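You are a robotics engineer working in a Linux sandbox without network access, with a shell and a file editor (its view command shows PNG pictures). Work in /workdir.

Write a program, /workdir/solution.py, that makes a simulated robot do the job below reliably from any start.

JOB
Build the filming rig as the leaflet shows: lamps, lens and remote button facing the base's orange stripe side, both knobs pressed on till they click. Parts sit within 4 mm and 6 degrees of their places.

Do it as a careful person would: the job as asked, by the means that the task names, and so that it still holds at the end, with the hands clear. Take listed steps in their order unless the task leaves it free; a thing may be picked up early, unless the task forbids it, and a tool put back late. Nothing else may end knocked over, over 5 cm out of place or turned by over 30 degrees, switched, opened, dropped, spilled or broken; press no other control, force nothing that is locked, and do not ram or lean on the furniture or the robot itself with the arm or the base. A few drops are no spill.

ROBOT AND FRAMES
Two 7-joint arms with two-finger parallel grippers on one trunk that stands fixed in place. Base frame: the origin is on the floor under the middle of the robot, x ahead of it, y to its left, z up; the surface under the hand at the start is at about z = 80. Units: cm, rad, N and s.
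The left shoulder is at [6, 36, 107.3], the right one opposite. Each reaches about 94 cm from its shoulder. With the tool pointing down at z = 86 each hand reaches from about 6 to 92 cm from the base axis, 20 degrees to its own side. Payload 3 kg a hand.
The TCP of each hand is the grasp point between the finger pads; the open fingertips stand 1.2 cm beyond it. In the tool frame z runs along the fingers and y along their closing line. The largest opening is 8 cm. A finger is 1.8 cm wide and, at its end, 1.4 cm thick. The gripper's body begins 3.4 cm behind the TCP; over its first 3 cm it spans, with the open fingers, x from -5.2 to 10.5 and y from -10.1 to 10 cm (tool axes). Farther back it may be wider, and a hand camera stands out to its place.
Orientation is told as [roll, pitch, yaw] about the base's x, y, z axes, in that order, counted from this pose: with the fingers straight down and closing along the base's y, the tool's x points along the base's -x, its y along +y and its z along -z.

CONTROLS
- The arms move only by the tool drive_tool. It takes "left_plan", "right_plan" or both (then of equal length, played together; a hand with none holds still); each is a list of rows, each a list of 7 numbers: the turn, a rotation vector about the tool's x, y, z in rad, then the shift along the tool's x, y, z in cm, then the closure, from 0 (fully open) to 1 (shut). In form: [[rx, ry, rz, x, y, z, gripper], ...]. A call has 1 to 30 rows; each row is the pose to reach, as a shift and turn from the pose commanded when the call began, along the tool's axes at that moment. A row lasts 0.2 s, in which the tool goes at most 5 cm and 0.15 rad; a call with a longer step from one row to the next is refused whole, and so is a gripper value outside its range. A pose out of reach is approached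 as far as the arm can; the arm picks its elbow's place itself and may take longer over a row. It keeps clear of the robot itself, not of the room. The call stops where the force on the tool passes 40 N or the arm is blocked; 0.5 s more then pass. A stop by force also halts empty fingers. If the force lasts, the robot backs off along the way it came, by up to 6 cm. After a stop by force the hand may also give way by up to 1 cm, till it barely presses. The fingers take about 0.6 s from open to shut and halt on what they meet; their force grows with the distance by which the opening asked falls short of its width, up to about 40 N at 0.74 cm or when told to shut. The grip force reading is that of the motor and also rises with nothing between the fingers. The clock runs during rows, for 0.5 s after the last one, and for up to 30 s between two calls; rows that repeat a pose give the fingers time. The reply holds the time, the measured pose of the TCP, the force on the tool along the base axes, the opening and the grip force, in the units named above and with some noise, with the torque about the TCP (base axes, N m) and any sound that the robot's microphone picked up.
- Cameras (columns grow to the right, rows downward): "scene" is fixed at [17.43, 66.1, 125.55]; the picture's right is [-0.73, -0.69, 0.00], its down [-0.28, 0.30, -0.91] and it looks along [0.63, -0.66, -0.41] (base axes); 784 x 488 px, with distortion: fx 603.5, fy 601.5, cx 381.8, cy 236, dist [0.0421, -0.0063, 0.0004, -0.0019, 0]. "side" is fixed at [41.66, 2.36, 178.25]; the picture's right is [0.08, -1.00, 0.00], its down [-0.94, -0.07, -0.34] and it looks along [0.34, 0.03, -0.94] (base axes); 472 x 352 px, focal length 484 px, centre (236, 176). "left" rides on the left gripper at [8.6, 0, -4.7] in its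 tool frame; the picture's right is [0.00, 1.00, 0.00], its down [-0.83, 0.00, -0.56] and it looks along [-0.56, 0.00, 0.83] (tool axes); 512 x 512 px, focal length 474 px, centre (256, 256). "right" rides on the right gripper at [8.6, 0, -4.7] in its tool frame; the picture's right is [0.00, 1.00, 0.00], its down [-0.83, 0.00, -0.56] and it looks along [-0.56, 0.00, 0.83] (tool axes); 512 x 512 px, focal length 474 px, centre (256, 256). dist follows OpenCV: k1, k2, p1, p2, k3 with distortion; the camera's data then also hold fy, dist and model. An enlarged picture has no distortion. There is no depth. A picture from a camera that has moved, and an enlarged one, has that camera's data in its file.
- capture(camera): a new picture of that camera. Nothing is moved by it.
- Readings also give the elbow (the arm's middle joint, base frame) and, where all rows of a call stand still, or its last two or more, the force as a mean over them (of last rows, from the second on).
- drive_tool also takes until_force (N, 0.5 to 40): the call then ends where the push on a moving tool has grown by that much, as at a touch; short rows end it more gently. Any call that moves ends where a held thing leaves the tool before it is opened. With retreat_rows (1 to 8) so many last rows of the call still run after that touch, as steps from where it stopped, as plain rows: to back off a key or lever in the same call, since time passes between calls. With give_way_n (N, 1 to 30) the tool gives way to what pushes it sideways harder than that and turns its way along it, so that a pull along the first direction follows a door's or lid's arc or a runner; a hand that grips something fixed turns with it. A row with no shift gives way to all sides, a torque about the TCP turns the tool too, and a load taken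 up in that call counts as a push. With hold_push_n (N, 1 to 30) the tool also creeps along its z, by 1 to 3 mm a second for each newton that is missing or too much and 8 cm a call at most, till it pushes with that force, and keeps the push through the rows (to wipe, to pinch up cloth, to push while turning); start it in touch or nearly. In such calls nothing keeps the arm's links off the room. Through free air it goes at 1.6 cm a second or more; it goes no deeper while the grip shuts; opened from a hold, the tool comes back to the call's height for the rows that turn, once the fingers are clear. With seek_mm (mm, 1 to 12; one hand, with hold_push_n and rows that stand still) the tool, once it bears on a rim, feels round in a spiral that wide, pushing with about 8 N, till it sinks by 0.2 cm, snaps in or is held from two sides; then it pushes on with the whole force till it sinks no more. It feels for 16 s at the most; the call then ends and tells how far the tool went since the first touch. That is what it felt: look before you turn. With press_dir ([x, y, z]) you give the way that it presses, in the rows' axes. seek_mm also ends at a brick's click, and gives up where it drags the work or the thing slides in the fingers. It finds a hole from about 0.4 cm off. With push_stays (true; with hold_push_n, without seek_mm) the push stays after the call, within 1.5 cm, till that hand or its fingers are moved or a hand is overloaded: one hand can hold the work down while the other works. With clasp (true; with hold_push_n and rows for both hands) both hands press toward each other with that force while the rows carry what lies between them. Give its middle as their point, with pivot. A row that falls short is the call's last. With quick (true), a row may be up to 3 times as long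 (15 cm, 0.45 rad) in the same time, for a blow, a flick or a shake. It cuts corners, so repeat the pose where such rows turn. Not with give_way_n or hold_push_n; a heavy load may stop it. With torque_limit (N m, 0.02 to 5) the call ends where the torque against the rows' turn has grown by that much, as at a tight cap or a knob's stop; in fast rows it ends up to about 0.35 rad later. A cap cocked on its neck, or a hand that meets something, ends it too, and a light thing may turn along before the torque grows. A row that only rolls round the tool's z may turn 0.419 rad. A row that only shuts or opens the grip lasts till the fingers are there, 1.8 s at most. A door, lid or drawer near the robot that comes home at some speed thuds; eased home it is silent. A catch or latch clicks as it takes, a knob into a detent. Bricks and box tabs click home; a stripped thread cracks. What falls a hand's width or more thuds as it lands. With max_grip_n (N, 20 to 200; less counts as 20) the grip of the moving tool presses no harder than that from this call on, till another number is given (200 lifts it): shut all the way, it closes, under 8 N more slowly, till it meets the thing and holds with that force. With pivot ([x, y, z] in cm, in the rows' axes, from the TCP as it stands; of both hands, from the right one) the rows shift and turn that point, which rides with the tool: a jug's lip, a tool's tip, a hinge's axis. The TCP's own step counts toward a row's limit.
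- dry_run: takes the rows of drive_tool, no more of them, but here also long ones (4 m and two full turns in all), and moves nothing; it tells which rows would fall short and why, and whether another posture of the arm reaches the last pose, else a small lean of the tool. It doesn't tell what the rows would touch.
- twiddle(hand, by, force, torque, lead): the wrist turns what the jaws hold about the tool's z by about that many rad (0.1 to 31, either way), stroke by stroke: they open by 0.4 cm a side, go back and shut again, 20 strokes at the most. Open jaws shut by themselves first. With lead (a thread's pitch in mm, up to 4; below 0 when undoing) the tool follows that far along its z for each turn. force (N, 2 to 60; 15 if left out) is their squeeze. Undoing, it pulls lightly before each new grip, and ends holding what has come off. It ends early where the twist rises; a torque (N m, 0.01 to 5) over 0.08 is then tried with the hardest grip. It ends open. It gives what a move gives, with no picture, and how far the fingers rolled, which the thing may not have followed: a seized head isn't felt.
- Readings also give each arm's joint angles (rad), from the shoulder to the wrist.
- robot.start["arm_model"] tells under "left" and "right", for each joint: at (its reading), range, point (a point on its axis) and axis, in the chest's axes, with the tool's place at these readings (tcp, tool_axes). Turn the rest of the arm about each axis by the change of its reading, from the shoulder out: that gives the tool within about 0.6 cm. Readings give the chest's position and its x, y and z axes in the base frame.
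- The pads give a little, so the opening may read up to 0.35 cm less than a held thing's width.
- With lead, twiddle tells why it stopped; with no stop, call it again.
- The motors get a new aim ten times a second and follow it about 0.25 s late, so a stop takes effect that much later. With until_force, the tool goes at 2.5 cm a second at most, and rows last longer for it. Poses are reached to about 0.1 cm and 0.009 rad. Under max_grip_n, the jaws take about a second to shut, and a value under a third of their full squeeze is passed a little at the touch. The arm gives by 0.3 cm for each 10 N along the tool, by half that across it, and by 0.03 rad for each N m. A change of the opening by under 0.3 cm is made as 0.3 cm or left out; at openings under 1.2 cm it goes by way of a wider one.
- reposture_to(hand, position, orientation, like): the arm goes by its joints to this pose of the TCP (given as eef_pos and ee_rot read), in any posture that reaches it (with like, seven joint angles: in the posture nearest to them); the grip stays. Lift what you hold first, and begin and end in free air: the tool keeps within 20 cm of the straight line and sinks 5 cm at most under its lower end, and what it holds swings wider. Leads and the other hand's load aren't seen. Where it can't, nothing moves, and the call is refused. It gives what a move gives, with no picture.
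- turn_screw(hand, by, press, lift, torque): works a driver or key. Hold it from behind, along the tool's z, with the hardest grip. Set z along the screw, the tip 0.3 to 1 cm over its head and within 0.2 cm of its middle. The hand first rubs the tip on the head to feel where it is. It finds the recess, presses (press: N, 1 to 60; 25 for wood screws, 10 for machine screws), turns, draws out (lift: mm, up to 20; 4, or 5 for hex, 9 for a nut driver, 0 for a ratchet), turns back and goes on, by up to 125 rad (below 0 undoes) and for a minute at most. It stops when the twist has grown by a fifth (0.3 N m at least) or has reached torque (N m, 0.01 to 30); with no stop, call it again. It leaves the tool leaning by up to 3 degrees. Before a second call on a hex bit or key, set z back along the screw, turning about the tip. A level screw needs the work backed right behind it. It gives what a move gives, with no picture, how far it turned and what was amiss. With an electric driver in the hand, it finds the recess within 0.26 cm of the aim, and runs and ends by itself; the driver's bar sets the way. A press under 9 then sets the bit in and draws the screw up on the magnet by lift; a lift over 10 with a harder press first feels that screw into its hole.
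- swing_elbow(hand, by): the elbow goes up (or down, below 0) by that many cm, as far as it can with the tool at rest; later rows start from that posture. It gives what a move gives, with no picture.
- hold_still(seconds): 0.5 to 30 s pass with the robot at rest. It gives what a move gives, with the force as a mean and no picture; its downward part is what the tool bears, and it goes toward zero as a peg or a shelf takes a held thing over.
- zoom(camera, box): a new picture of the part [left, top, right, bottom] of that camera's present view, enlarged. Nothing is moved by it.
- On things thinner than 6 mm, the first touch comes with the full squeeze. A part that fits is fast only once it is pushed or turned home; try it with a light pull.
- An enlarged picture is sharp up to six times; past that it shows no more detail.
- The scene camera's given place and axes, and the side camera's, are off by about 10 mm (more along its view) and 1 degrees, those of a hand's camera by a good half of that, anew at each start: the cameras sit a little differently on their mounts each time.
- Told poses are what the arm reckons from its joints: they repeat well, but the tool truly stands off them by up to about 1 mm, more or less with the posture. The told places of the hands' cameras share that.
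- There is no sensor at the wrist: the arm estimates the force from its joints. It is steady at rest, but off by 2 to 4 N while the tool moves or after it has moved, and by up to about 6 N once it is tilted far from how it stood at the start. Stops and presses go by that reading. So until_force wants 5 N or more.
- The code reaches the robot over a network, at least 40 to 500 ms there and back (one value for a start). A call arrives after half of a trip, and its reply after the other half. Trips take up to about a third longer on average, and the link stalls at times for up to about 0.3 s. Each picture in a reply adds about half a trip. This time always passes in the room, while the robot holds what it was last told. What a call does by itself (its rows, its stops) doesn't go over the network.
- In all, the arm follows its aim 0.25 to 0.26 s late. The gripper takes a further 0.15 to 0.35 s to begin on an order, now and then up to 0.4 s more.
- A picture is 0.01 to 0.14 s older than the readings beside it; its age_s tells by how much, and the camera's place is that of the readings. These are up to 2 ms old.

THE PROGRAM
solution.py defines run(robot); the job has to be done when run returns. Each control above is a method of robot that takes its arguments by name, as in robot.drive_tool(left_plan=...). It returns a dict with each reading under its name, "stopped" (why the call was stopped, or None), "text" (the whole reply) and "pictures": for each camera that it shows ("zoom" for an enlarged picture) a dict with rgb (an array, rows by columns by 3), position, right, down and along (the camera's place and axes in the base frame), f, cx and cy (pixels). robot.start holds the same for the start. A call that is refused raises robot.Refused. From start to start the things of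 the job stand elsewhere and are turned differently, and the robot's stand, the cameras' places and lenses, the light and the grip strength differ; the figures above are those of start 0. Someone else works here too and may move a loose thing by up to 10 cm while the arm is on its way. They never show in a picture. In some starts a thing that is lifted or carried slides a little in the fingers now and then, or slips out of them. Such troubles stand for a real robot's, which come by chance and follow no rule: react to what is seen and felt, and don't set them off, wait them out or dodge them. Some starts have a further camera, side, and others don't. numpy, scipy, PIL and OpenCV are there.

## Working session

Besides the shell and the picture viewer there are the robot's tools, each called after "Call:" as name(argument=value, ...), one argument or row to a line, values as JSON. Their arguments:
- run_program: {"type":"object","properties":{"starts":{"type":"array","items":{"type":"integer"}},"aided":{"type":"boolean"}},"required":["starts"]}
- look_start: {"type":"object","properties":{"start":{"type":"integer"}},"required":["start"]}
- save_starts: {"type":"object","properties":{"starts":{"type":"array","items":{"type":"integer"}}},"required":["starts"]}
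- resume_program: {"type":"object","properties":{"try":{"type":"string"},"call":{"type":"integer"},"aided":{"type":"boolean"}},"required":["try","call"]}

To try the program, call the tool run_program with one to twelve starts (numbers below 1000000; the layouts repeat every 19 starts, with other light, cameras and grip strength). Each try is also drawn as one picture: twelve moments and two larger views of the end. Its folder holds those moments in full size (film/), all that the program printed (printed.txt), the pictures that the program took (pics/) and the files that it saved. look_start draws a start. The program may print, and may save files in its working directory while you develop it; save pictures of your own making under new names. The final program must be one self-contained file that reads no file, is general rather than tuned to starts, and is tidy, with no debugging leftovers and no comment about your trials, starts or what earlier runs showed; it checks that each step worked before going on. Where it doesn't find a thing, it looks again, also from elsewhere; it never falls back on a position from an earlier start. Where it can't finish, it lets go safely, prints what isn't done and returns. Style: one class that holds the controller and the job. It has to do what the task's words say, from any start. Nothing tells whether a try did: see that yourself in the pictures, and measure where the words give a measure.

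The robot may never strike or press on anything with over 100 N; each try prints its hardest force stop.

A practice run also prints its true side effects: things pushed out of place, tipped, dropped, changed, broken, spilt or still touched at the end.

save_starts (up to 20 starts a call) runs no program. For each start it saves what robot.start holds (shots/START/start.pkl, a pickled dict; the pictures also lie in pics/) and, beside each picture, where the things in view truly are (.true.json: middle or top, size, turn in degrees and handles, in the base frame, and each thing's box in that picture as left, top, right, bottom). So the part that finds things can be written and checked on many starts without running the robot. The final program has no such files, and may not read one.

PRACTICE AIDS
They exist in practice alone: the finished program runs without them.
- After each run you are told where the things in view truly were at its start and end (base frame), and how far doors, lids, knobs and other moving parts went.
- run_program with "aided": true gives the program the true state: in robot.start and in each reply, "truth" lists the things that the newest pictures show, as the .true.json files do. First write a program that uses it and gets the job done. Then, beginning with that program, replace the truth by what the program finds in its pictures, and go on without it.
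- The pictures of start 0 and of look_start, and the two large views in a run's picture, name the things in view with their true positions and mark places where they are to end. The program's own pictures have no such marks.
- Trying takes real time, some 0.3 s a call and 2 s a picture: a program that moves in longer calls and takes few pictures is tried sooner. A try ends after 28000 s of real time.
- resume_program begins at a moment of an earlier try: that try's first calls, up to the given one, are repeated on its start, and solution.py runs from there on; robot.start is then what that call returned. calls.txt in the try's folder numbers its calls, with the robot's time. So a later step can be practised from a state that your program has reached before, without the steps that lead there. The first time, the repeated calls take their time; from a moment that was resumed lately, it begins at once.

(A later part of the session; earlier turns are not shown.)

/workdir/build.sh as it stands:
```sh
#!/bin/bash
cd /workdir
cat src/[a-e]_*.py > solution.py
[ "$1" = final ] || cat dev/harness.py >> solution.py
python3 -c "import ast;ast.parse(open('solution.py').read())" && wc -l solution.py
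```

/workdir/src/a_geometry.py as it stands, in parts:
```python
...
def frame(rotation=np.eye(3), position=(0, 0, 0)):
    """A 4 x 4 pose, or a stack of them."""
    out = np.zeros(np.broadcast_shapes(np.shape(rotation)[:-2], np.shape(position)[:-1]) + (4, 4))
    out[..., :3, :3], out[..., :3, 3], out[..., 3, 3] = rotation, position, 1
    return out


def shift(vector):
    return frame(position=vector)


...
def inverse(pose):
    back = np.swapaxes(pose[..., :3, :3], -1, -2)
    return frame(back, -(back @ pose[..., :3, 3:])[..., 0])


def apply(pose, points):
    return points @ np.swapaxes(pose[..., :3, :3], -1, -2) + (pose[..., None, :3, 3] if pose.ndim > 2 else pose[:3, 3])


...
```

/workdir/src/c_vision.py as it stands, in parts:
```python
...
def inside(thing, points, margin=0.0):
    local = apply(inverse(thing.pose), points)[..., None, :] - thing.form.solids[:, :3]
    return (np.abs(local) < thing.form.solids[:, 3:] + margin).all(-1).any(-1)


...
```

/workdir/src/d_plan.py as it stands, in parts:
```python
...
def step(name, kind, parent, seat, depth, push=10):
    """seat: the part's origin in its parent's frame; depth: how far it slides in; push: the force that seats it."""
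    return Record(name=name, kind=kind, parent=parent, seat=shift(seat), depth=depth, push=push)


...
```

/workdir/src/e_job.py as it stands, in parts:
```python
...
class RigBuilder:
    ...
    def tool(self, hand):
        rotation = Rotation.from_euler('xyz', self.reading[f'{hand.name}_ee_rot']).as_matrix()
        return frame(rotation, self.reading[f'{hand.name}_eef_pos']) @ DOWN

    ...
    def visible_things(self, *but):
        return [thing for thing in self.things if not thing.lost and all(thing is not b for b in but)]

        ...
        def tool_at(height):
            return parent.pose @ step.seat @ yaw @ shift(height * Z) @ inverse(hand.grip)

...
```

```bash
cd /workdir; cat src/d_plan.py; cat dev/harness.py
```

```text
# ---------------------------------------------------------------- the parts' handling and the leaflet's steps

def handling(turns, *grips, racked=False, either_end=False, squeeze=None):
    """turns: in how many yaws the part is the same. A grip is (closing axis, width, offsets across, heights)."""
    return Record(turns=turns, grips=grips, racked=racked, either_end=either_end, squeeze=squeeze)


ROUND = 12
FILTER = handling(2, (X, 0.3, (0, 0.8, -0.8), (7.9, 7.5)), (Y, 2.4, (0, 0.3, -0.3), (7.2, 7.5)), racked=True)
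PARTS = {
    'battery': handling(2, (Y, 3.8, (0.35, -0.35, 0.7, -0.7), (4.3, 4.6)), (X, 1.6, (0,), (4.2,))),
    'knob': handling(ROUND, (Y, 1.8, (0, 0.65, -0.65), (1.45, 1.7))),
    'windshield': handling(ROUND, (Y, 3.4, (0,), (2.3,)), squeeze=0.4),
    'blue filter': FILTER,
    'orange filter': FILTER,
    'lamp': handling(1, (Y, 5.6, (0,), (5,)), (X, 2.6, (0,), (5,))),
    'cradle': handling(2, (Y, 6.2, (0,), (3, 3.4)), (X, 3.6, (0,), (3, 3.4))),
    'camera': handling(1, (Y, 5.38, (0,), (3.4,))),
    'long post': handling(4, (Y, 1.58, (0,), (9.3,)), racked=True, either_end=True),
    'short post': handling(4, (Y, 1.58, (0,), (5.9,)), racked=True, either_end=True),
    'remote': handling(1, (Y, 3, (0,), (4.2,)), racked=True),
    'microphone': handling(ROUND, (Y, 1.8, (0,), (5.9,)), racked=True),
}


def step(name, kind, parent, seat, depth, push=10):
    """seat: the part's origin in its parent's frame; depth: how far it slides in; push: the force that seats it."""
    return Record(name=name, kind=kind, parent=parent, seat=shift(seat), depth=depth, push=push)


STEPS = [
    step('microphone', 'microphone', 'base', (-2.6, 5.6, 1.6), 2),
    step('remote', 'remote', 'base', (-2.6, -5.6, 1.6), 1.6),
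    step('windshield', 'windshield', 'microphone', (0, 0, 4.3), 3),
    step('short post', 'short post', 'base', (1.8, 0, 1.6), 2.4),
    step('right post', 'long post', 'base', (1.8, -11, 1.6), 2.4),
    step('left post', 'long post', 'base', (1.8, 11, 1.6), 2.4),
    step('cradle', 'cradle', 'short post', (0, 0, 5.1), 1.9),
    step('camera', 'camera', 'cradle', (0, 0, 2.2), 1.3),
    step('right lamp', 'lamp', 'right post', (0, 0, 9), 2),
    step('left lamp', 'lamp', 'left post', (0, 0, 9), 2),
    step('left battery', 'battery', 'left lamp', (2.165, 0, 0.4), 2.4),
    step('right battery', 'battery', 'right lamp', (2.165, 0, 0.4), 2.4),
    step('blue filter', 'blue filter', 'right lamp', (-1.515, 0, 0.45), 5.35),
    step('orange filter', 'orange filter', 'left lamp', (-1.515, 0, 0.45), 5.35),
    step('right knob', 'knob', 'right lamp', (0.1, 0, 6.2), 0.8, 25),
    step('left knob', 'knob', 'left lamp', (0.1, 0, 6.2), 0.8, 25),
]


# ---------------------------------------------------------------- reach and clearance

DOWN = frame(np.diag([-1, 1, -1]))
LEANS = np.radians([0, 7, -7, 15, -15, 24, -24, 34, -34, 45, -45, 56, -56])


def boxes(*spans):
    return np.array([np.concatenate(extent(*span)) for span in spans])


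def hand_solids(narrow, wide):
    """The hand as boxes in the tool's frame, with the room that its fingers sweep between two openings."""
    fingers = [(x, (side * (narrow / 2 + inner), side * (wide / 2 + outer)), z) for side in (-1, 1)
               for x, inner, outer, z in ((0.9, 0, 1.45, (-0.65, 0.9)), (0.7, 0, 1.45, (0.9, 1.15)),
                                          (1.05, 0.6, 2.6, (-3.4, -0.65)))]
    return boxes(*fingers, (2.3, 10.2, (-5, -3.4)), (3.2, 10.2, (-10, -5)), ((-5.2, 0), 1.8, (-8.4, -4.4)),
                 ((7.3, 11), 1.7, (-8.2, -4.2)), ((3, 9), 1, (-10, -6)), (5.5, 5.5, (-15, -10)), (7, 7, (-27, -15)))


def clearance(poses, solids, things):
    """For each pose of these boxes, their least gap to the things, up to 3; not above 0 where they collide."""
    gaps = np.full(len(poses), 3.0)
    for thing in things:
        theirs, relative = thing.form.solids, inverse(thing.pose) @ poses
        offsets = apply(relative, solids[:, :3])[:, :, None] - theirs[:, :3]
        spans = (solids[:, 3:] @ np.abs(relative[:, :3, :3]).transpose(0, 2, 1))[:, :, None] + theirs[:, 3:]
        which, mine, other = np.nonzero((np.abs(offsets) - spans).max(3) < 3)
        own = relative[:, :3, :3].transpose(0, 2, 1)
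        axes = np.concatenate([own, 0 * own + np.eye(3), *(unit(np.cross(own, axis)) for axis in (X, Y, Z))], 1)
        apart = (np.abs(axes[which] @ offsets[which, mine, other, :, None])
                 - np.abs(axes @ relative[:, :3, :3])[which] @ solids[mine, 3:, None]
                 - np.abs(axes)[which] @ theirs[other, 3:, None])
        np.minimum.at(gaps, which, apart.max((1, 2), initial=-9))
    return gaps


def spare_reach(hand, tools):
    """How much farther the arm could stretch at these poses of the tool."""
    approach = tools[..., :3, 2]
    wrist = tools[..., :3, 3] - 20.7 * approach - hand.shoulder
    return 71.9 - np.hypot(dot(wrist, approach), norm(np.cross(wrist, approach)) - 8.8)


def within_reach(hand, tools, spare=0.8):
    """The poses, drawn toward the shoulder as far as is needed."""
    for _ in range(3):
        inward = unit((hand.shoulder - tools[..., :3, 3]) * [1, 1, 0])
        tools = shift(inward * np.maximum(spare - spare_reach(hand, tools), 0)[..., None]) @ tools
    return tools


def bearing(hand, tools):
    """The tool's lean from straight down (a rotation vector), its yaw, and how far that is from mid wrist range."""
    approach, outward = tools[..., :3, 2], tools[..., :3, 3] - 20.7 * tools[..., :3, 2] - hand.shoulder
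    lean = unit(np.cross(-Z, approach)) * np.arccos(np.clip(-approach[..., 2:], -1, 1))
    upright = turn(-lean) @ tools
    middle = np.arctan2(outward[..., 1], outward[..., 0]) - hand.side * np.pi / 4
    wound = (np.arctan2(-upright[..., 1, 0], -upright[..., 0, 0]) - middle + np.pi) % (2 * np.pi) - np.pi
    return lean, middle + wound, wound


def path(hand, stops, pace=4.6, spin=0.125):
    """Poses from the first stop through the others, pace and spin apart at most, keeping the wrist in its range."""
    lean, yaw, _ = bearing(hand, np.array(stops))
    knots = np.c_[np.array(stops)[:, :3, 3], lean, yaw]
    legs = np.diff(knots, axis=0)
    turns = np.hypot(norm(legs[:, 3:6]), legs[:, 6]) + norm(legs[:, 3:6]) * np.minimum(np.abs(legs[:, 6]), 0.3)
    counts = np.ceil(np.maximum(norm(legs[:, :3]) / pace, turns / spin) + 1e-6).astype(int)
    rows = np.concatenate([np.linspace(a, b, n + 1)[1:] for a, b, n in zip(knots, knots[1:], counts)])
    return shift(rows[:, :3]) @ turn(rows[:, 3:6]) @ turn(np.outer(rows[:, 6], Z)) @ DOWN


def symmetries(kind):
    yaws = turn(np.outer(np.arange(PARTS[kind].turns) * 2 * np.pi / PARTS[kind].turns, Z))
    middle = SHAPES[kind].middle
    over = shift(middle) @ turn(np.pi * X) @ shift(-middle)
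    return np.r_[yaws, over @ yaws] if PARTS[kind].either_end else yaws


def nearest_alike(kind, pose, wanted):
    """The same part in the same place, its frame turned as near to wanted as its symmetry allows."""
    if PARTS[kind].turns == ROUND:
        across = inverse(pose) @ wanted
        return pose @ turn(Z * np.arctan2(across[1, 0] - across[0, 1], across[0, 0] + across[1, 1]))
    alike = pose @ symmetries(kind)
    return alike[norm(difference(alike, wanted)[:, 3:]).argmin()]


def grasps(kind):
    """The ways to hold a part: for each grip its width, and the tool's poses in the part's frame with their costs."""
    part, ways = Record(form=SHAPES[kind], pose=np.eye(4)), []
    for rank, (axis, width, offsets, heights) in enumerate(PARTS[kind].grips):
        choices = list(itertools.product(offsets, heights, LEANS, (axis, -axis)))
        poses = np.array([shift(offset * np.cross(axis, Z) + height * Z) @ turn(lean * axis)
                          @ frame(np.c_[np.cross(Z, closing), closing, -Z]) for offset, height, lean, closing in choices])
        costs = np.array([0.4 * rank + 0.6 * abs(offset) + 0.6 * abs(height - heights[0])
                          for offset, height, _, _ in choices])
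        clear = clearance(poses, hand_solids(width + 0.4, width + 1), [part]) > 0.1
        ways.append(Record(width=width, poses=poses[clear], costs=costs[clear]))
    return ways


def efforts(hands, places, way, obstacles, rise, lean_cost):
    """The cost, by hand, place and grasp, of holding a part there and of lifting it by rise; infinite if it can't."""
    tools = (places[:, None] @ way.poses).reshape(-1, 4, 4)
    costs = np.zeros((len(hands), len(tools)))
    for cost, hand in zip(costs, hands):
        spare = np.minimum(spare_reach(hand, tools), spare_reach(hand, shift(rise * Z) @ tools))
        lean, _, wound = bearing(hand, tools)
        cost += (lean_cost * dot(lean, lean) + 0.7 * np.exp(np.minimum(1 - spare, 5)) + (wound / 2.3) ** 8
                 + 0.1 * np.abs(wound - hand.side * np.pi / 4))
        cost[(spare < 0.4) | (norm(lean) > 1.1) | (np.abs(wound) > 2.7)] = np.inf
    able = np.isfinite(costs).any(0)
    tools, gaps = tools[able], np.zeros(len(able))
    sweep = np.r_[tools, tools @ shift(-2 * Z), tools @ shift(-4.5 * Z), shift(rise * Z) @ tools]
    gaps[able] = clearance(sweep, hand_solids(way.width, way.width + 1.2), obstacles).reshape(4, -1).min(0)
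    costs += np.where(gaps > 0.12, 0.2 / np.maximum(gaps, 0.1), np.inf)
    return costs.reshape(len(hands), len(places), -1)




# ================================================================ DEV HARNESS
import pickle as _pk, time as _tm, traceback as _tb
np.set_printoptions(precision=3, suppress=True, linewidth=200)
_LOG = []; _F = [None]; _B = [None]; _N = [0]
def _w(*a):
    b = _B[0]
    if _F[0]: print(f"[{b.reading.get('time_s', 0):6.1f} c{_N[0]}]", *a, file=_F[0], flush=True)
def _snapthing(t): return dict(kind=t.kind, pose=t.pose.copy(), cov=t.cov, lost=t.lost, step=t.step and t.step.name)
def _state(b):
    return dict(things=[_snapthing(t) for t in b.things], floor=b.floor, mat=b.mat and b.mat.pose,
                hands=[{k: (v if k != 'load' else v and [t is v for t in b.things].index(True)) for k, v in vars(h).items()} for h in b.hands], working=b.working and b.working.name)
class _Spy:
    def __init__(s, r): s._r = r; s.start = r.start; s.Refused = r.Refused
    def __getattr__(s, n):
        f = getattr(s._r, n)
        def g(**k):
            _N[0] += 1
            try: r = f(**k)
            except Exception as e: _w('REFUSED', n, str(e)[:300]); raise
            if n == 'zoom':
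                d = dict(r['pictures']['zoom']); d['jpg'] = cv2.imencode('.png', d.pop('rgb'))[1]
                _LOG.append(dict(data=d, cam=k['camera'], call=_N[0], state=_state(_B[0]), width=_B[0].reading[k['camera'] + '_grip_width'], fits=[], truth=r.get('truth')))
                _w('picture', len(_LOG) - 1)
            elif n == 'dry_run':
                if 'every row is in reach' not in r['text']: _w('dry', r['text'][:260].replace('\n', ' '))
            else:
                h = 'left' if 'left_plan' in k else 'right'
                o = {a: b for a, b in k.items() if not a.endswith('_plan')}
                extra = [l for l in r['text'].split('\n') if any(w in l for w in ('sound', 'heard', 'click', 'thud', 'first touch', 'short'))]
                _w(n[:5], h[0], len(k.get(h + '_plan', [])), o or '', r[h + '_eef_pos'], 'F', r[h + '_contact_force'], 'w', r[h + '_grip_width'], (r['stopped'] or '')[:70], *extra)
            return r
        return g
def _wrap(name, after=None):
    f = getattr(RigBuilder, name)
    def g(self, *a, **k):
        t0 = _tm.process_time()
        try: r = f(self, *a, **k)
        except Exception as e:
            _w('EXC in', name, repr(e)); raise
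        if after: after(self, r, _tm.process_time() - t0, *a)
        return r
    setattr(RigBuilder, name, g)
_obs = observe
def observe(picture, form, belief, others=()):
    r = _obs(picture, form, belief, others)
    kind = next((k for k, v in SHAPES.items() if v is form), 'fingers')
    if _B[0] and _B[0].mat is not None:
        d = r and difference(r.pose, belief.pose)
        _w('  obs', kind, r and f'q{r.quality:.2f} s{r.share:.2f} d{d[:3].round(2)} {np.degrees(d[3:]).round(1)} sd{np.sqrt(np.diag(r.cov))[:3].round(2)}')
        if _LOG: _LOG[-1]['fits'].append(dict(kind=kind, prior=belief.pose, cov=belief.cov, pose=r and r.pose, q=r and r.quality))
    return r
def _deg(p): return np.degrees(difference(p, np.eye(4))[3:]).round(1)
def _after_survey(b, r, t):
    _w('survey cpu', round(t), 'floor', round(b.floor, 3), 'mat', b.mat.pose[:3, 3], 'eyes', *[difference(h.eye, h.mount) for h in b.hands])
    for t in b.things: _w('  ', t.kind, 'LOST' if t.lost else (apply(t.pose, t.form.middle).round(2), _deg(t.pose)))
def _after_plan(b, m, t, step):
    o = [(np.degrees(bearing(m.hand, p)[0][:2]).round(), round(np.degrees(bearing(m.hand, p)[1])), round(float(spare_reach(m.hand, p)), 1)) for p in (m.part.pose @ m.alike @ m.grasp, m.place @ m.grasp)]
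    _w('PLAN', step.name, m.hand.name, f'cost {m.cost:.1f} w{m.width}', 'STATION' if m.station else '', m.grasp[:3, 3], *o[0], '->', *o[1], f'cpu {t:.1f}')
def _after_step(b, r, t, step):
    if step.name in b.rig:
        d = difference(inverse(b.rig[step.parent].pose) @ b.rig[step.name].pose, step.seat)
        _w('DONE', step.name, d[:3].round(2), np.degrees(d[3:]).round(1), 'abs', apply(b.rig[step.name].pose, SHAPES[step.kind].middle).round(2), _deg(b.rig[step.name].pose))
_wrap('survey', _after_survey); _wrap('plan', _after_plan); _wrap('assemble', _after_step)
for _n in ('take', 'insert', 'stand', 'find_again'): _wrap(_n, (lambda n: lambda b, r, t, *a: _w('<', n, r if isinstance(r, (bool, np.bool_)) else ''))(_n))
def run(robot):
    _F[0] = open('trace.txt', 'w')
    b = _B[0] = RigBuilder(_Spy(robot))
    try: b.build()
    except Exception:
        _w(_tb.format_exc()); print('FAILED', _tb.format_exc()[-300:])
    finally:
        _pk.dump(dict(log=_LOG, end=_state(b)), open('log.pkl', 'wb'))
        print('time', b.reading['time_s'], 'done', len(b.rig) - 1)
```

```bash
cd /workdir; cat src/e_job.py
```

```text
# ---------------------------------------------------------------- the robot and the job

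class RigBuilder:
    def __init__(self, robot):
        self.robot, self.reading = robot, robot.start
        self.hands = [self.new_hand('left', 1), self.new_hand('right', -1)]
        self.things, self.rig, self.racks, self.room = [], {}, [], []
        self.floor, self.mat, self.working = 80.5, None, None

    # ------------------------------------------------------------ arms

    def new_hand(self, name, side):
        hand = Record(name=name, side=side, opening=8, load=None, grip=None)
        hand.aim = self.tool(hand)
        hand.mount = hand.eye = inverse(hand.aim) @ self.camera_pose(self.robot.start['pictures'][name])
        chest = frame(np.transpose(self.reading['chest axes']), self.reading['chest position'])
        hand.shoulder = apply(chest, np.array(self.reading['arm_model'][name]['point'][0]))
        hand.home = shift([40, side * 45, 114]) @ DOWN
        return hand

    @staticmethod
    def camera_pose(data):
        axes = Rotation.from_matrix(np.c_[data['right'], data['down'], data['along']])
        return frame(axes.as_matrix(), data['position'])

    def tool(self, hand):
        rotation = Rotation.from_euler('xyz', self.reading[f'{hand.name}_ee_rot']).as_matrix()
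        return frame(rotation, self.reading[f'{hand.name}_eef_pos']) @ DOWN

    def width(self, hand):
        return self.reading[f'{hand.name}_grip_width']

    def rows(self, hand, poses):
        steps = inverse(hand.aim) @ poses
        closure = np.full(len(steps), 1 - np.clip(hand.opening / 8, 0, 1))
        return {f'{hand.name}_plan': np.c_[difference(steps, np.eye(4))[:, [3, 4, 5, 0, 1, 2]], closure].tolist()}

    def drive(self, hand, poses, **options):
        """Sends the tool through the poses, one a row. False if it was stopped on the way."""
        while len(poses):
            turned = norm(difference(poses[:30], hand.aim)[:, 3:])
            count = np.argmax(np.r_[turned, 9] > 2.2)
            self.reading = self.robot.drive_tool(**self.rows(hand, poses[:count]), **options)
            hand.aim, poses = poses[count - 1], poses[count:]
            if self.reading['stopped'] or norm(difference(self.tool(hand), hand.aim)[:3]) > 1.5:
                hand.aim = self.tool(hand)
                self.mind_load(hand)
                return False
        self.mind_load(hand)
        return True

    def mind_load(self, hand):
        if hand.load:
            hand.load.pose = self.tool(hand) @ hand.grip
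            if self.width(hand) < 0.6 * hand.span - 0.05:
                part, hand.load = hand.load, None
                part.lost = True
                raise RuntimeError(f'the {part.kind} slipped out of the fingers')

    def glide(self, hand, *stops, pace=4.6, settle=0):
        poses = path(hand, [hand.aim, *stops], pace)
        if not self.drive(hand, np.r_[poses, [poses[-1]] * settle] if settle else poses):
            raise RuntimeError(f'the {hand.name} hand was stopped: {self.reading["stopped"]}')

    def feel(self, hand, goal, force, pace=0.3):
        """Moves straight to goal until the tool meets that force. False if it did."""
        return self.drive(hand, path(hand, [hand.aim, goal], pace), until_force=force)

    def jaws(self, hand, opening):
        hand.opening = opening
        self.drive(hand, hand.aim[None])

    def obstacles(self, *but):
        return [thing for thing in self.things + self.room if not thing.lost and all(thing is not b for b in but)]

    def gaps(self, hand, tools):
        obstacles = self.obstacles(hand.load)
        openings = sorted([self.width(hand), self.width(hand) if hand.load else hand.opening])
        gaps = clearance(tools, hand_solids(*openings), obstacles)
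        return np.minimum(gaps, clearance(tools @ hand.grip, hand.load.form.solids, obstacles)) if hand.load else gaps

    def travel(self, hand, goal, settle=1):
        """Takes the hand to goal by the lowest way that is clear, once the other hand is out of the way."""
        if self.working not in (None, hand):
            self.travel(self.working, self.working.home, 0)
        self.working = hand
        goal, best = within_reach(hand, goal), None
        wanted = min(2, *(self.gaps(hand, np.array([hand.aim, goal])) - 0.15))
        for lift in (None, 0, 2, 4, 7, 10, 14, 18):
            stops = [goal]
            if lift is not None:
                height = max(hand.aim[2, 3], goal[2, 3]) + lift
                stops = [within_reach(hand, shift((height - end[2, 3]) * Z) @ end) for end in (hand.aim, goal)] + stops
            gaps = self.gaps(hand, path(hand, [hand.aim, *stops], 1.2, 0.08))
            away = norm(path(hand, [hand.aim, *stops], 1.2, 0.08)[:, None, :3, 3] - [hand.aim[:3, 3], goal[:3, 3]]).min(1)
            margin = (gaps - np.minimum(wanted + 0.15 * away, 2)).min()
            if best is None or margin > best[0]:
                best = margin, stops
            if margin > 0:
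                break
        self.glide(hand, *best[1], settle=settle)

    def can_follow(self, hand, stops):
        poses = path(hand, [hand.aim, *stops], 60, 0.8)
        return 'every row is in reach' in self.robot.dry_run(**self.rows(hand, poses))['text']

    # ------------------------------------------------------------ looking

    def snap(self, hand):
        data = self.robot.zoom(camera=hand.name, box=[0, 0, 512, 512])['pictures']['zoom']
        picture = picture_from(data)
        picture.hand, picture.opening = hand, self.width(hand)
        picture.tool = self.camera_pose(data) @ inverse(hand.mount)
        picture.camera = picture.tool @ hand.eye
        hand.aim = nudge(hand.aim, 0.5 * difference(picture.tool, hand.aim))
        return picture

    def mask_fingers(self, picture):
        picture.camera = picture.tool @ picture.hand.eye
        picture.free &= ~silhouette(picture, picture.tool, hand_solids(picture.opening - 0.1, picture.opening + 0.1)[:6])
        return picture

    def look(self, hand):
        return self.mask_fingers(self.snap(hand))

    def view(self, hand, point, yaw, pitch, distance, opening=8):
        """A picture of point from this far, with the tool turned by yaw and pitch (degrees)."""
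        tool = turn(np.radians(yaw) * Z) @ turn(np.radians(pitch) * Y) @ DOWN
        camera = tool @ hand.eye
        if not hand.load:
            hand.opening = opening
        self.travel(hand, shift(point - distance * camera[:3, 2] - camera[:3, 3]) @ tool, settle=2)
        return self.snap(hand)

    def add(self, kind, place):
        self.things.append(Record(kind=kind, form=place.form, pose=place.pose, cov=place.cov, lost=False, step=None))
        return self.things[-1]

    def survey(self):
        """Finds the base, calibrates both hand cameras on it, and finds all else."""
        pictures, base = [], None
        self.working = self.hands[1]
        for hand in self.hands:
            side = hand.side
            pictures += [self.view(hand, np.array([54, side * y - 3, self.floor]), 0, 8, 48) for y in (33, 6)]
            base = base or self.find_base(hand, pictures)
            for point, yaw, pitch, distance, opening in (((0, 0, 0), 40, -5, 36, 4.5), ((0, 0, 0), -55, 5, 36, 4.5),
                                                         ((-1, 25, 3), -65, 0, 40, 8), ((-1, 27, 3), 35, 0, 40, 8)):
                point = apply(base.pose, np.multiply(point, [1, side, 1]))
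                pictures.append(self.view(hand, point, side * yaw, pitch, distance, opening))
        self.calibrate(base, pictures)
        pictures = [self.mask_fingers(picture) for picture in pictures]
        self.find_furniture(base, pictures)
        for kind in PARTS:
            for _ in range(sum(step.kind == kind for step in STEPS)):
                part = self.add(kind, Record(form=SHAPES[kind], pose=base.pose, cov=None))
                part.lost = True
            self.pick_out(kind, [p for p in pictures if p.opening > 6], kind in ('battery', 'knob'))

    def find_base(self, hand, pictures):
        for y in (-10, 15, -30, 35, None):
            places = search(pictures, SHAPES['base'], self.floor, [], RESTS[:1])
            if places and places[0].quality > 0.42:
                self.rig['base'] = self.add('base', places[0])
                return self.rig['base']
            if y is not None:
                pictures = [self.view(hand, np.array([72, y, self.floor]), 0, 0, 50)]
        raise RuntimeError('the base is not to be seen')

    def calibrate(self, base, pictures):
        """Fits the cameras' mounts and the base's pose to how the base and the fingers appear in the pictures."""
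        level = shift([*base.pose[:2, 3], self.floor]) @ turn(Z * np.arctan2(base.pose[1, 0], base.pose[0, 0]))
        spread = np.array([1, 1, 1, 0.01, 0.01, 0.01] * 2 + [9, 9, 0.5, 0.002, 0.002, 1])
        change = np.zeros(18)

        def strain(change):
            eyes = {hand.name: nudge(hand.mount, part) for hand, part in zip(self.hands, np.split(change, 3))}
            misses = [whiten @ difference(picture.tool @ eyes[picture.hand.name] @ relative,
                                          nudge(level, change[12:]) if is_base else picture.tool)
                      for picture, is_base, relative, whiten in sightings]
            return np.concatenate([change / spread, *misses])

        for base_doubt, finger_doubt in ((0.9, None), (0.25, 0.35), (0.15, 0.1)):
            sightings = []
            for picture in pictures:
                picture.camera = picture.tool @ picture.hand.eye
                beliefs = [(base.form, base.pose, doubt(base_doubt, 0.015), doubt(0.05, 0.0015))]
                if finger_doubt and picture.opening < 6:
                    beliefs.append((fingertips(picture.opening), picture.tool, doubt(finger_doubt, 0.01), doubt(0.01, 0.01)))
                for form, pose, cov, noise in beliefs:
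                    found = observe(picture, form, Record(pose=pose, cov=cov))
                    if found and found.quality > 0.5 and found.share > 0.4:
                        sightings.append((picture, form is base.form, inverse(picture.camera) @ found.pose,
                                          np.linalg.inv(np.linalg.cholesky(found.cov + noise))))
            change = least_squares(strain, change, x_scale=spread, loss='soft_l1', f_scale=2).x
            for hand, part in zip(self.hands, np.split(change, 3)):
                hand.eye = nudge(hand.mount, part)
            base.pose, base.cov = nudge(level, change[12:]), doubt(0.04, 0.002)
        if any(sum(entry[0].hand is hand for entry in sightings) < 3 for hand in self.hands):
            raise RuntimeError('the hand cameras could not be calibrated')
        self.floor = base.pose[2, 3]

    def find_furniture(self, base, pictures):
        """The mat under the base, the table under that, the leaflet's room behind it, and the racks."""
        self.mat = Record(form=SHAPES['mat'], pose=base.pose, cov=doubt((1.5, 1.5, 0.01), (0.001, 0.001, 0.02)), lost=False)
        for picture in pictures:
            found = fit(picture, self.mat.form, self.mat.pose, self.mat, [base], (1.5, 0.8, 0.4, 0.2))
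            if found:
                self.mat.pose, self.mat.cov = found.pose, found.cov + doubt((0.3, 0.3, 0.001), 0.0005)
        solids = boxes((80, 120, (-9, -0.5)), ((16.8, 60), 120, (0, 90)))
        self.room = [self.mat, Record(form=Record(solids=solids), pose=self.mat.pose, lost=False)]
        for kind in ('narrow rack', 'wide rack'):
            places = search([p for p in pictures if p.opening > 6], SHAPES[kind], self.floor, self.things, RESTS[:1], self.in_front)
            self.racks += [self.add(kind, place) for place in places if place.quality > 0.4 and self.is_vacant(place)][:1]

    def in_front(self, points):
        return (apply(inverse(self.mat.pose), points)[..., 0] < 16) & (points[..., 0] > 28)

    def in_rack(self, points):
        lowered = points * [1, 1, 0] + (self.floor + 1) * Z
        return np.any([inside(rack, lowered) for rack in self.racks] + [points[..., 0] < 0], 0)

    def visible_things(self, *but):
        return [thing for thing in self.things if not thing.lost and all(thing is not b for b in but)]

    def is_vacant(self, place):
        middle = apply(place.pose, place.form.middle)
        return not any(inside(thing, middle, 0.4) for thing in self.visible_things() if thing.form is place.form or thing not in self.racks)

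    def pick_out(self, kind, pictures, any_way_up):
        """Gives the lost parts of a kind the best places that the pictures bear out."""
        tries = [(self.floor + 0.4, RESTS[:1], self.in_rack)] * PARTS[kind].racked
        for floor, rests, allowed in tries + [(self.floor, RESTS if any_way_up else RESTS[:1], self.in_front)]:
            missing = [thing for thing in self.things if thing.kind == kind and thing.lost]
            for place in search(pictures, SHAPES[kind], floor, self.visible_things(), rests, allowed) if missing else []:
                if missing and place.quality > 0.38 and self.is_vacant(place):
                    part = missing.pop(0)
                    part.pose, part.cov, part.lost, part.step = place.pose, place.cov, False, None
                    self.settle(part)

    def settle(self, part):
        """Where a loose part lies about flat on the mat or the table, takes it to lie exactly so."""
        if PARTS[part.kind].turns == ROUND and norm(part.pose[:2, 2]) > 0.1:
            part.pose = part.pose @ turn(Z * np.arctan2(part.pose[2, 1], part.pose[2, 0]))
        upward, middle = np.abs(part.pose[2, :3]).argmax(), apply(part.pose, part.form.middle)
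        on_mat = inside(self.mat, middle * [1, 1, 0] + (self.floor - 0.25) * Z)
        racked = PARTS[part.kind].racked and upward == 2 and self.in_rack(middle)
        support = self.floor + (0.4 if racked else 0 if on_mat else -0.5)
        miss = np.r_[support + part.form.half[upward] - middle[2],
                     np.cross(part.pose[:3, upward], Z)[:2] * np.sign(part.pose[2, upward])]
        lever = middle - part.pose[:3, 3]
        slopes = np.array([np.r_[Z, np.cross(lever, Z)], np.r_[0 * X, X], np.r_[0 * X, Y]])
        spread = slopes @ part.cov @ slopes.T + np.diag([0.04, *[0.05 if racked else 0.004] * 2]) ** 2
        if abs(miss[0]) < 0.3 + 2 * spread[0, 0] ** 0.5 and norm(miss[1:]) < 0.15:
            gain = part.cov @ slopes.T @ np.linalg.inv(spread)
            part.pose, part.cov = nudge(part.pose, gain @ miss), part.cov - gain @ slopes @ part.cov

    def track(self, picture, thing, cov, least=0.4):
        """Brings a thing's pose up to date, and with it those of the parts that it bears. False if it isn't there."""
        found = observe(picture, thing.form, Record(pose=thing.pose, cov=cov), self.visible_things(thing))
        if not found or found.quality < least:
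            return False
        self.carry_along(thing, found.pose @ inverse(thing.pose))
        thing.cov = found.cov
        return True

    def carry_along(self, thing, motion):
        thing.pose = motion @ thing.pose
        for part in self.things:
            if part.step and self.rig[part.step.parent] is thing:
                self.carry_along(part, motion)

    def track_load(self, picture, hand):
        """Measures how the part sits in the fingers, where it may have slid or swung about their closing line."""
        part, axes = hand.load, np.kron(np.eye(2), picture.tool[:3, :3])
        for slide, swing in ((0.15, 0.04), (0.8, 0.3)):
            part.pose = picture.tool @ hand.grip
            if self.track(picture, part, axes @ doubt((slide, 0.04, slide), (0.015, swing, 0.015), hand.grip[:3, 3]) @ axes.T, 0.45):
                hand.grip = inverse(picture.tool) @ part.pose
                return
        raise RuntimeError(f'the {part.kind} is not to be seen in the fingers')

    def find_again(self, part):
        """Looks for a lost part around where it was last known, then over the whole table."""
        spot = np.r_[part.pose[:2, 3], self.floor]
        spots = [(spot, 0), (spot, -50), (spot, 45)] + [
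            (np.array([x, y, self.floor]), 0) for x in (self.mat.pose[0, 3], 48) for y in self.mat.pose[1, 3] + np.array([28, 0, -28])]
        pictures = []
        for point, yaw in spots:
            hand = self.hands[int(point[1] < 0)]
            pictures = pictures[-2:] + [self.mask_fingers(self.view(hand, point, hand.side * yaw, 5, 42))]
            self.pick_out(part.kind, pictures, True)
            if not part.lost:
                return
        raise RuntimeError(f'the {part.kind} is not to be found')

    # ------------------------------------------------------------ planning

    def stations(self, part):
        """Free spots on the mat, in front of the base, where a part can be stood and taken anew."""
        yaws = np.arange(0, 2 * np.pi / PARTS[part.kind].turns - 0.01, np.pi / 4)
        poses = np.array([self.rig['base'].pose @ shift([-9.5, y, 0]) @ turn(yaw * Z)
                          for y in (0, 6, -6, 12, -12) for yaw in yaws])
        return poses[clearance(poses, part.form.solids, self.visible_things(part)) > 0.8]

    def options(self, part, step):
        """The moves that bring a part to its seat, directly or by way of a station, with their total costs."""
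        alike, obstacles, ways = symmetries(part.kind), self.obstacles(part), grasps(part.kind)
        yaws = alike[:PARTS[part.kind].turns]
        seats = self.rig[step.parent].pose @ step.seat @ yaws
        takes = [efforts(self.hands, part.pose @ alike, way, obstacles, 2.5, 2) + way.costs for way in ways]
        fits = [efforts(self.hands, seats, way, obstacles, step.depth + 1, 5) for way in ways]

        def moves(places, puts, extra, station):
            for way, take, put in zip(ways, takes, puts):
                totals = take.min(1) + put.min(1) + extra
                for h, g in np.argwhere(np.isfinite(totals)):
                    yield Record(cost=totals[h, g], hand=self.hands[h], part=part, width=way.width, grasp=way.poses[g],
                                 alike=alike[take[h, :, g].argmin()], place=places[put[h, :, g].argmin()], station=station)

        found = list(moves(seats, fits, 0, False))
        if min((move.cost for move in found), default=9) > 3:
            places = (self.stations(part)[:, None] @ yaws).reshape(-1, 4, 4)
            puts = [efforts(self.hands, places, way, obstacles, 2.5, 2) for way in ways]
            onward = np.min([(put + way.costs + fit.min(1)[:, None]).min((0, 2)) for way, put, fit in zip(ways, puts, fits)], 0)
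            onward = np.repeat(onward.reshape(-1, len(yaws)).min(1), len(yaws))
            found += moves(places, [put + onward[:, None] for put in puts], 1, True)
        return found

    def plan(self, step):
        parts = [thing for thing in self.things if thing.kind == step.kind and not thing.step]
        if all(part.lost for part in parts):
            self.find_again(parts[0])
        moves = sorted((move for part in parts if not part.lost for move in self.options(part, step)), key=lambda move: move.cost)
        for move in moves[:25]:
            hand, take, put = move.hand, move.part.pose @ move.alike @ move.grasp, move.place @ move.grasp
            over = [within_reach(hand, shift((110 - tool[2, 3]) * Z) @ tool) for tool in (take, put)]
            if self.can_follow(hand, [over[0], take, over[0], over[1], put]):
                return move
        raise RuntimeError(f'no grasp brings the {step.kind} to its place')

    # ------------------------------------------------------------ handling

    def take(self, move):
        """Looks closely at the part, grasps it and lifts it clear. False if it isn't where it was thought to be."""
        hand, part = move.hand, move.part
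        part.pose = planned = part.pose @ move.alike
        hand.opening = min(move.width + 1.6, 8)
        self.travel(hand, part.pose @ move.grasp @ shift(-7 * Z), settle=2)
        if not self.track(self.look(hand), part, part.cov + doubt(0.15, 0.04, -part.form.middle)):
            part.lost = True
            return False
        self.settle(part)
        part.pose = nearest_alike(part.kind, part.pose, planned)
        if norm(difference(part.pose, planned) * [1, 1, 1, 5, 5, 5]) > 1.3:
            return False
        goal = part.pose @ move.grasp
        self.glide(hand, within_reach(hand, goal @ shift(-2.5 * Z), 0.3), pace=2.5)
        if not self.feel(hand, goal, 10, 0.5) and norm(difference(hand.aim, goal)[:3]) > 0.4:
            self.glide(hand, within_reach(hand, goal @ shift(-7 * Z)), pace=2)
            return False
        squeeze = PARTS[part.kind].squeeze
        self.jaws(hand, move.width - squeeze if squeeze else 0)
        if not -0.3 - (squeeze or 0) < self.width(hand) - move.width < 0.25:
            self.let_go(hand, move.width)
            return False
        hand.load, hand.grip, hand.span = part, inverse(move.grasp), move.width
        self.glide(hand, shift(2.5 * Z) @ hand.aim, pace=1.3)
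        return True

    def let_go(self, hand, width):
        hand.load = None
        self.jaws(hand, min(width + 1.2, 8))
        self.glide(hand, within_reach(hand, hand.aim @ shift(-3 * Z), 0.3), within_reach(hand, hand.aim @ shift(-7 * Z)), pace=2.3, settle=2)

    def stand(self, hand, place):
        """Stands the part that the hand holds on the mat."""
        part = hand.load
        self.travel(hand, shift(4 * Z) @ place @ inverse(hand.grip), settle=2)
        self.track_load(self.look(hand), hand)
        self.glide(hand, shift(0.8 * Z) @ place @ inverse(hand.grip), pace=2)
        self.feel(hand, shift(-0.3 * Z) @ place @ inverse(hand.grip), 5, 0.2)
        self.let_go(hand, hand.span)
        part.pose, part.cov = place, doubt(0.15, 0.03)
        part.lost = not self.track(self.look(hand), part, part.cov)
        self.settle(part)

    def insert(self, hand, step, place):
        """Slides the part that the hand holds into its seat."""
        part, parent = hand.load, self.rig[step.parent]
        yaw = inverse(parent.pose @ step.seat) @ place

        def tool_at(height):
            return parent.pose @ step.seat @ yaw @ shift(height * Z) @ inverse(hand.grip)

        def height():
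            return (inverse(parent.pose @ step.seat) @ part.pose)[2, 3]

        def sight(slack):
            picture = self.look(hand)
            self.track_load(picture, hand)
            if not self.track(picture, parent, parent.cov + slack):
                raise RuntimeError(f'the {step.parent} is not where it was')
            return picture

        self.travel(hand, tool_at(step.depth + 5), settle=2)
        sight(doubt(0.08, 0.01 if parent.step else 0.002))
        for attempt in range(4):
            self.glide(hand, tool_at(step.depth + 1), pace=2, settle=2)
            picture = sight(DRIFT)
            axis = parent.pose[:3, 2]
            mouth = inverse(picture.tool) @ shift(0 * Z) @ part.pose
            start = shift(tool_at(step.depth + 0.5)[:3] @ hand.grip[:, 3] - apply(picture.tool, mouth[:3, 3]) + picture.tool[:3, 3] - hand.aim[:3, 3]) @ hand.aim
            rows = shift(np.outer(-np.arange(0, step.depth + 1.2, 0.25), axis)) @ start
            self.drive(hand, np.r_[[start], rows], until_force=8)
            if height() > step.depth - 0.5:
                self.seek(hand, axis)
            if height() < step.depth - 0.5:
                self.feel(hand, shift(-(height() + 1.5) * axis) @ hand.aim, step.push, 0.2)
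                return
            self.glide(hand, shift(1 * axis) @ hand.aim, pace=1)
        raise RuntimeError(f'the {step.name} does not go in')

    def seek(self, hand, axis):
        self.drive(hand, np.array([hand.aim] * 2), hold_push_n=10, seek_mm=3, press_dir=(-axis @ hand.aim[:3, :3]).tolist())
        hand.aim = self.tool(hand)

    def assemble(self, step):
        for _ in range(8):
            move = self.plan(step)
            hand, part = move.hand, move.part
            if not self.take(move):
                continue
            if move.station:
                self.stand(hand, move.place)
                continue
            self.insert(hand, step, move.place)
            self.let_go(hand, move.width)
            parent = self.rig[step.parent]
            part.pose = nearest_alike(part.kind, part.pose, parent.pose @ step.seat)
            picture = self.look(hand)
            self.track(picture, parent, parent.cov + doubt(0.06, 0.01 if parent.step else 0.002))
            self.track(picture, part, doubt((0.08, 0.08, 0.4), 0.03))
            part.step, self.rig[step.name] = step, part
            return
        raise RuntimeError(f'the {step.name} could not be fitted')

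    def build(self):
        self.survey()
        for step in STEPS:
            self.assemble(step)
        self.travel(self.working, self.working.home)


def run(robot):
    RigBuilder(robot).build()
```

```bash
cd /workdir; python3 - <<'E'
import re
p='src/e_job.py'; s=open(p).read()
s=s.replace("""            mouth = inverse(picture.tool) @ shift(0 * Z) @ part.pose
            start = shift(tool_at(step.depth + 0.5)[:3] @ hand.grip[:, 3] - apply(picture.tool, mouth[:3, 3]) + picture.tool[:3, 3] - hand.aim[:3, 3]) @ hand.aim
""","""            mouth = apply(parent.pose @ step.seat, (step.depth + 0.5) * Z)
            start = frame(hand.aim[:3, :3], mouth - picture.tool[:3, :3] @ hand.grip[:3, 3])
""")
s=s.replace("""        return not any(inside(thing, middle, 0.4) for thing in self.visible_things() if thing.form is place.form or thing not in self.racks)""",
"""        return not any(inside(thing, middle, 0.4) for thing in self.visible_things() if not thing.kind.endswith('rack'))""")
open(p,'w').write(s)
E
./build.sh
```

```text
1251 solution.py
```

Call:
run_program(
  starts=[3],
)

```text
start 3: the program ran to its end; ended at 144 s after 70 calls; force stops 0; side effects: none; picture: runs/007_start3/film.png
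truly, at the start (base frame, cm): rig base middle [67.3, 5.0, 82.5], turned -90.0 degrees; long post middle [57.3, 25.5, 86.4], turned -90.0 degrees; long post middle [69.3, 25.5, 86.4], turned -90.0 degrees; short post middle [63.3, 25.5, 84.4], turned -90.0 degrees; lamp head middle [58.0, 34.0, 84.0], turned -90.0 degrees; battery pack middle [56.8, -25.0, 83.1], turned -90.0 degrees; orange filter middle [72.0, -16.5, 84.8], turned -90.0 degrees; lamp head middle [68.0, 34.0, 84.0], turned -90.0 degrees; battery pack middle [56.8, -31.0, 83.1], turned -90.0 degrees; blue filter middle [65.5, -16.5, 84.8], turned -90.0 degrees; camera cradle middle [76.8, 36.0, 82.2], turned -90.0 degrees; pocket camera middle [64.9, -28.0, 82.8], turned -90.0 degrees; stick microphone middle [75.3, 25.5, 84.5], turned -90.0 degrees; microphone windshield middle [73.8, -28.0, 82.6], turned -90.0 degrees; shutter remote middle [58.8, -16.5, 83.5], turned -90.0 degrees; lamp knob middle [57.3, 41.0, 81.2], turned -90.0 degrees
truly, at the end (base frame, cm): rig base middle [67.3, 5.0, 82.5], turned -90.0 degrees; long post middle [57.3, 25.5, 86.4], turned -90.0 degrees; long post middle [69.3, 25.5, 86.4], turned -90.0 degrees; short post middle [63.3, 25.5, 84.4], turned -90.0 degrees; lamp head middle [58.0, 34.0, 84.0], turned -90.0 degrees; battery pack middle [56.8, -25.0, 83.1], turned -90.0 degrees; orange filter middle [72.0, -16.5, 84.8], turned -90.0 degrees; lamp head middle [68.0, 34.0, 84.0], turned -90.0 degrees; battery pack middle [56.8, -31.0, 83.1], turned -90.0 degrees; blue filter middle [65.5, -16.5, 84.8], turned -90.0 degrees; camera cradle middle [76.8, 36.0, 82.2], turned -90.0 degrees; pocket camera middle [64.9, -28.0, 82.8], turned -90.0 degrees; stick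 microphone middle [64.7, 10.6, 85.7], turned -121.0 degrees; microphone windshield middle [73.8, -28.0, 82.6], turned -90.0 degrees; shutter remote middle [64.7, -0.6, 84.7], turned -90.0 degrees; lamp knob middle [57.3, 41.0, 81.2], turned -90.0 degrees
FAILED ble
    move = self.plan(step)
  File "solution.py", line 1215, in g
    try: r = f(self, *a, **k)
             ~^^^^^^^^^^^^^^^
  File "solution.py", line 1060, in plan
    raise RuntimeError(f'no grasp brings the {step.kind} to its place')
RuntimeError: no grasp brings the windshield to its place

time 138.1 done 2
```

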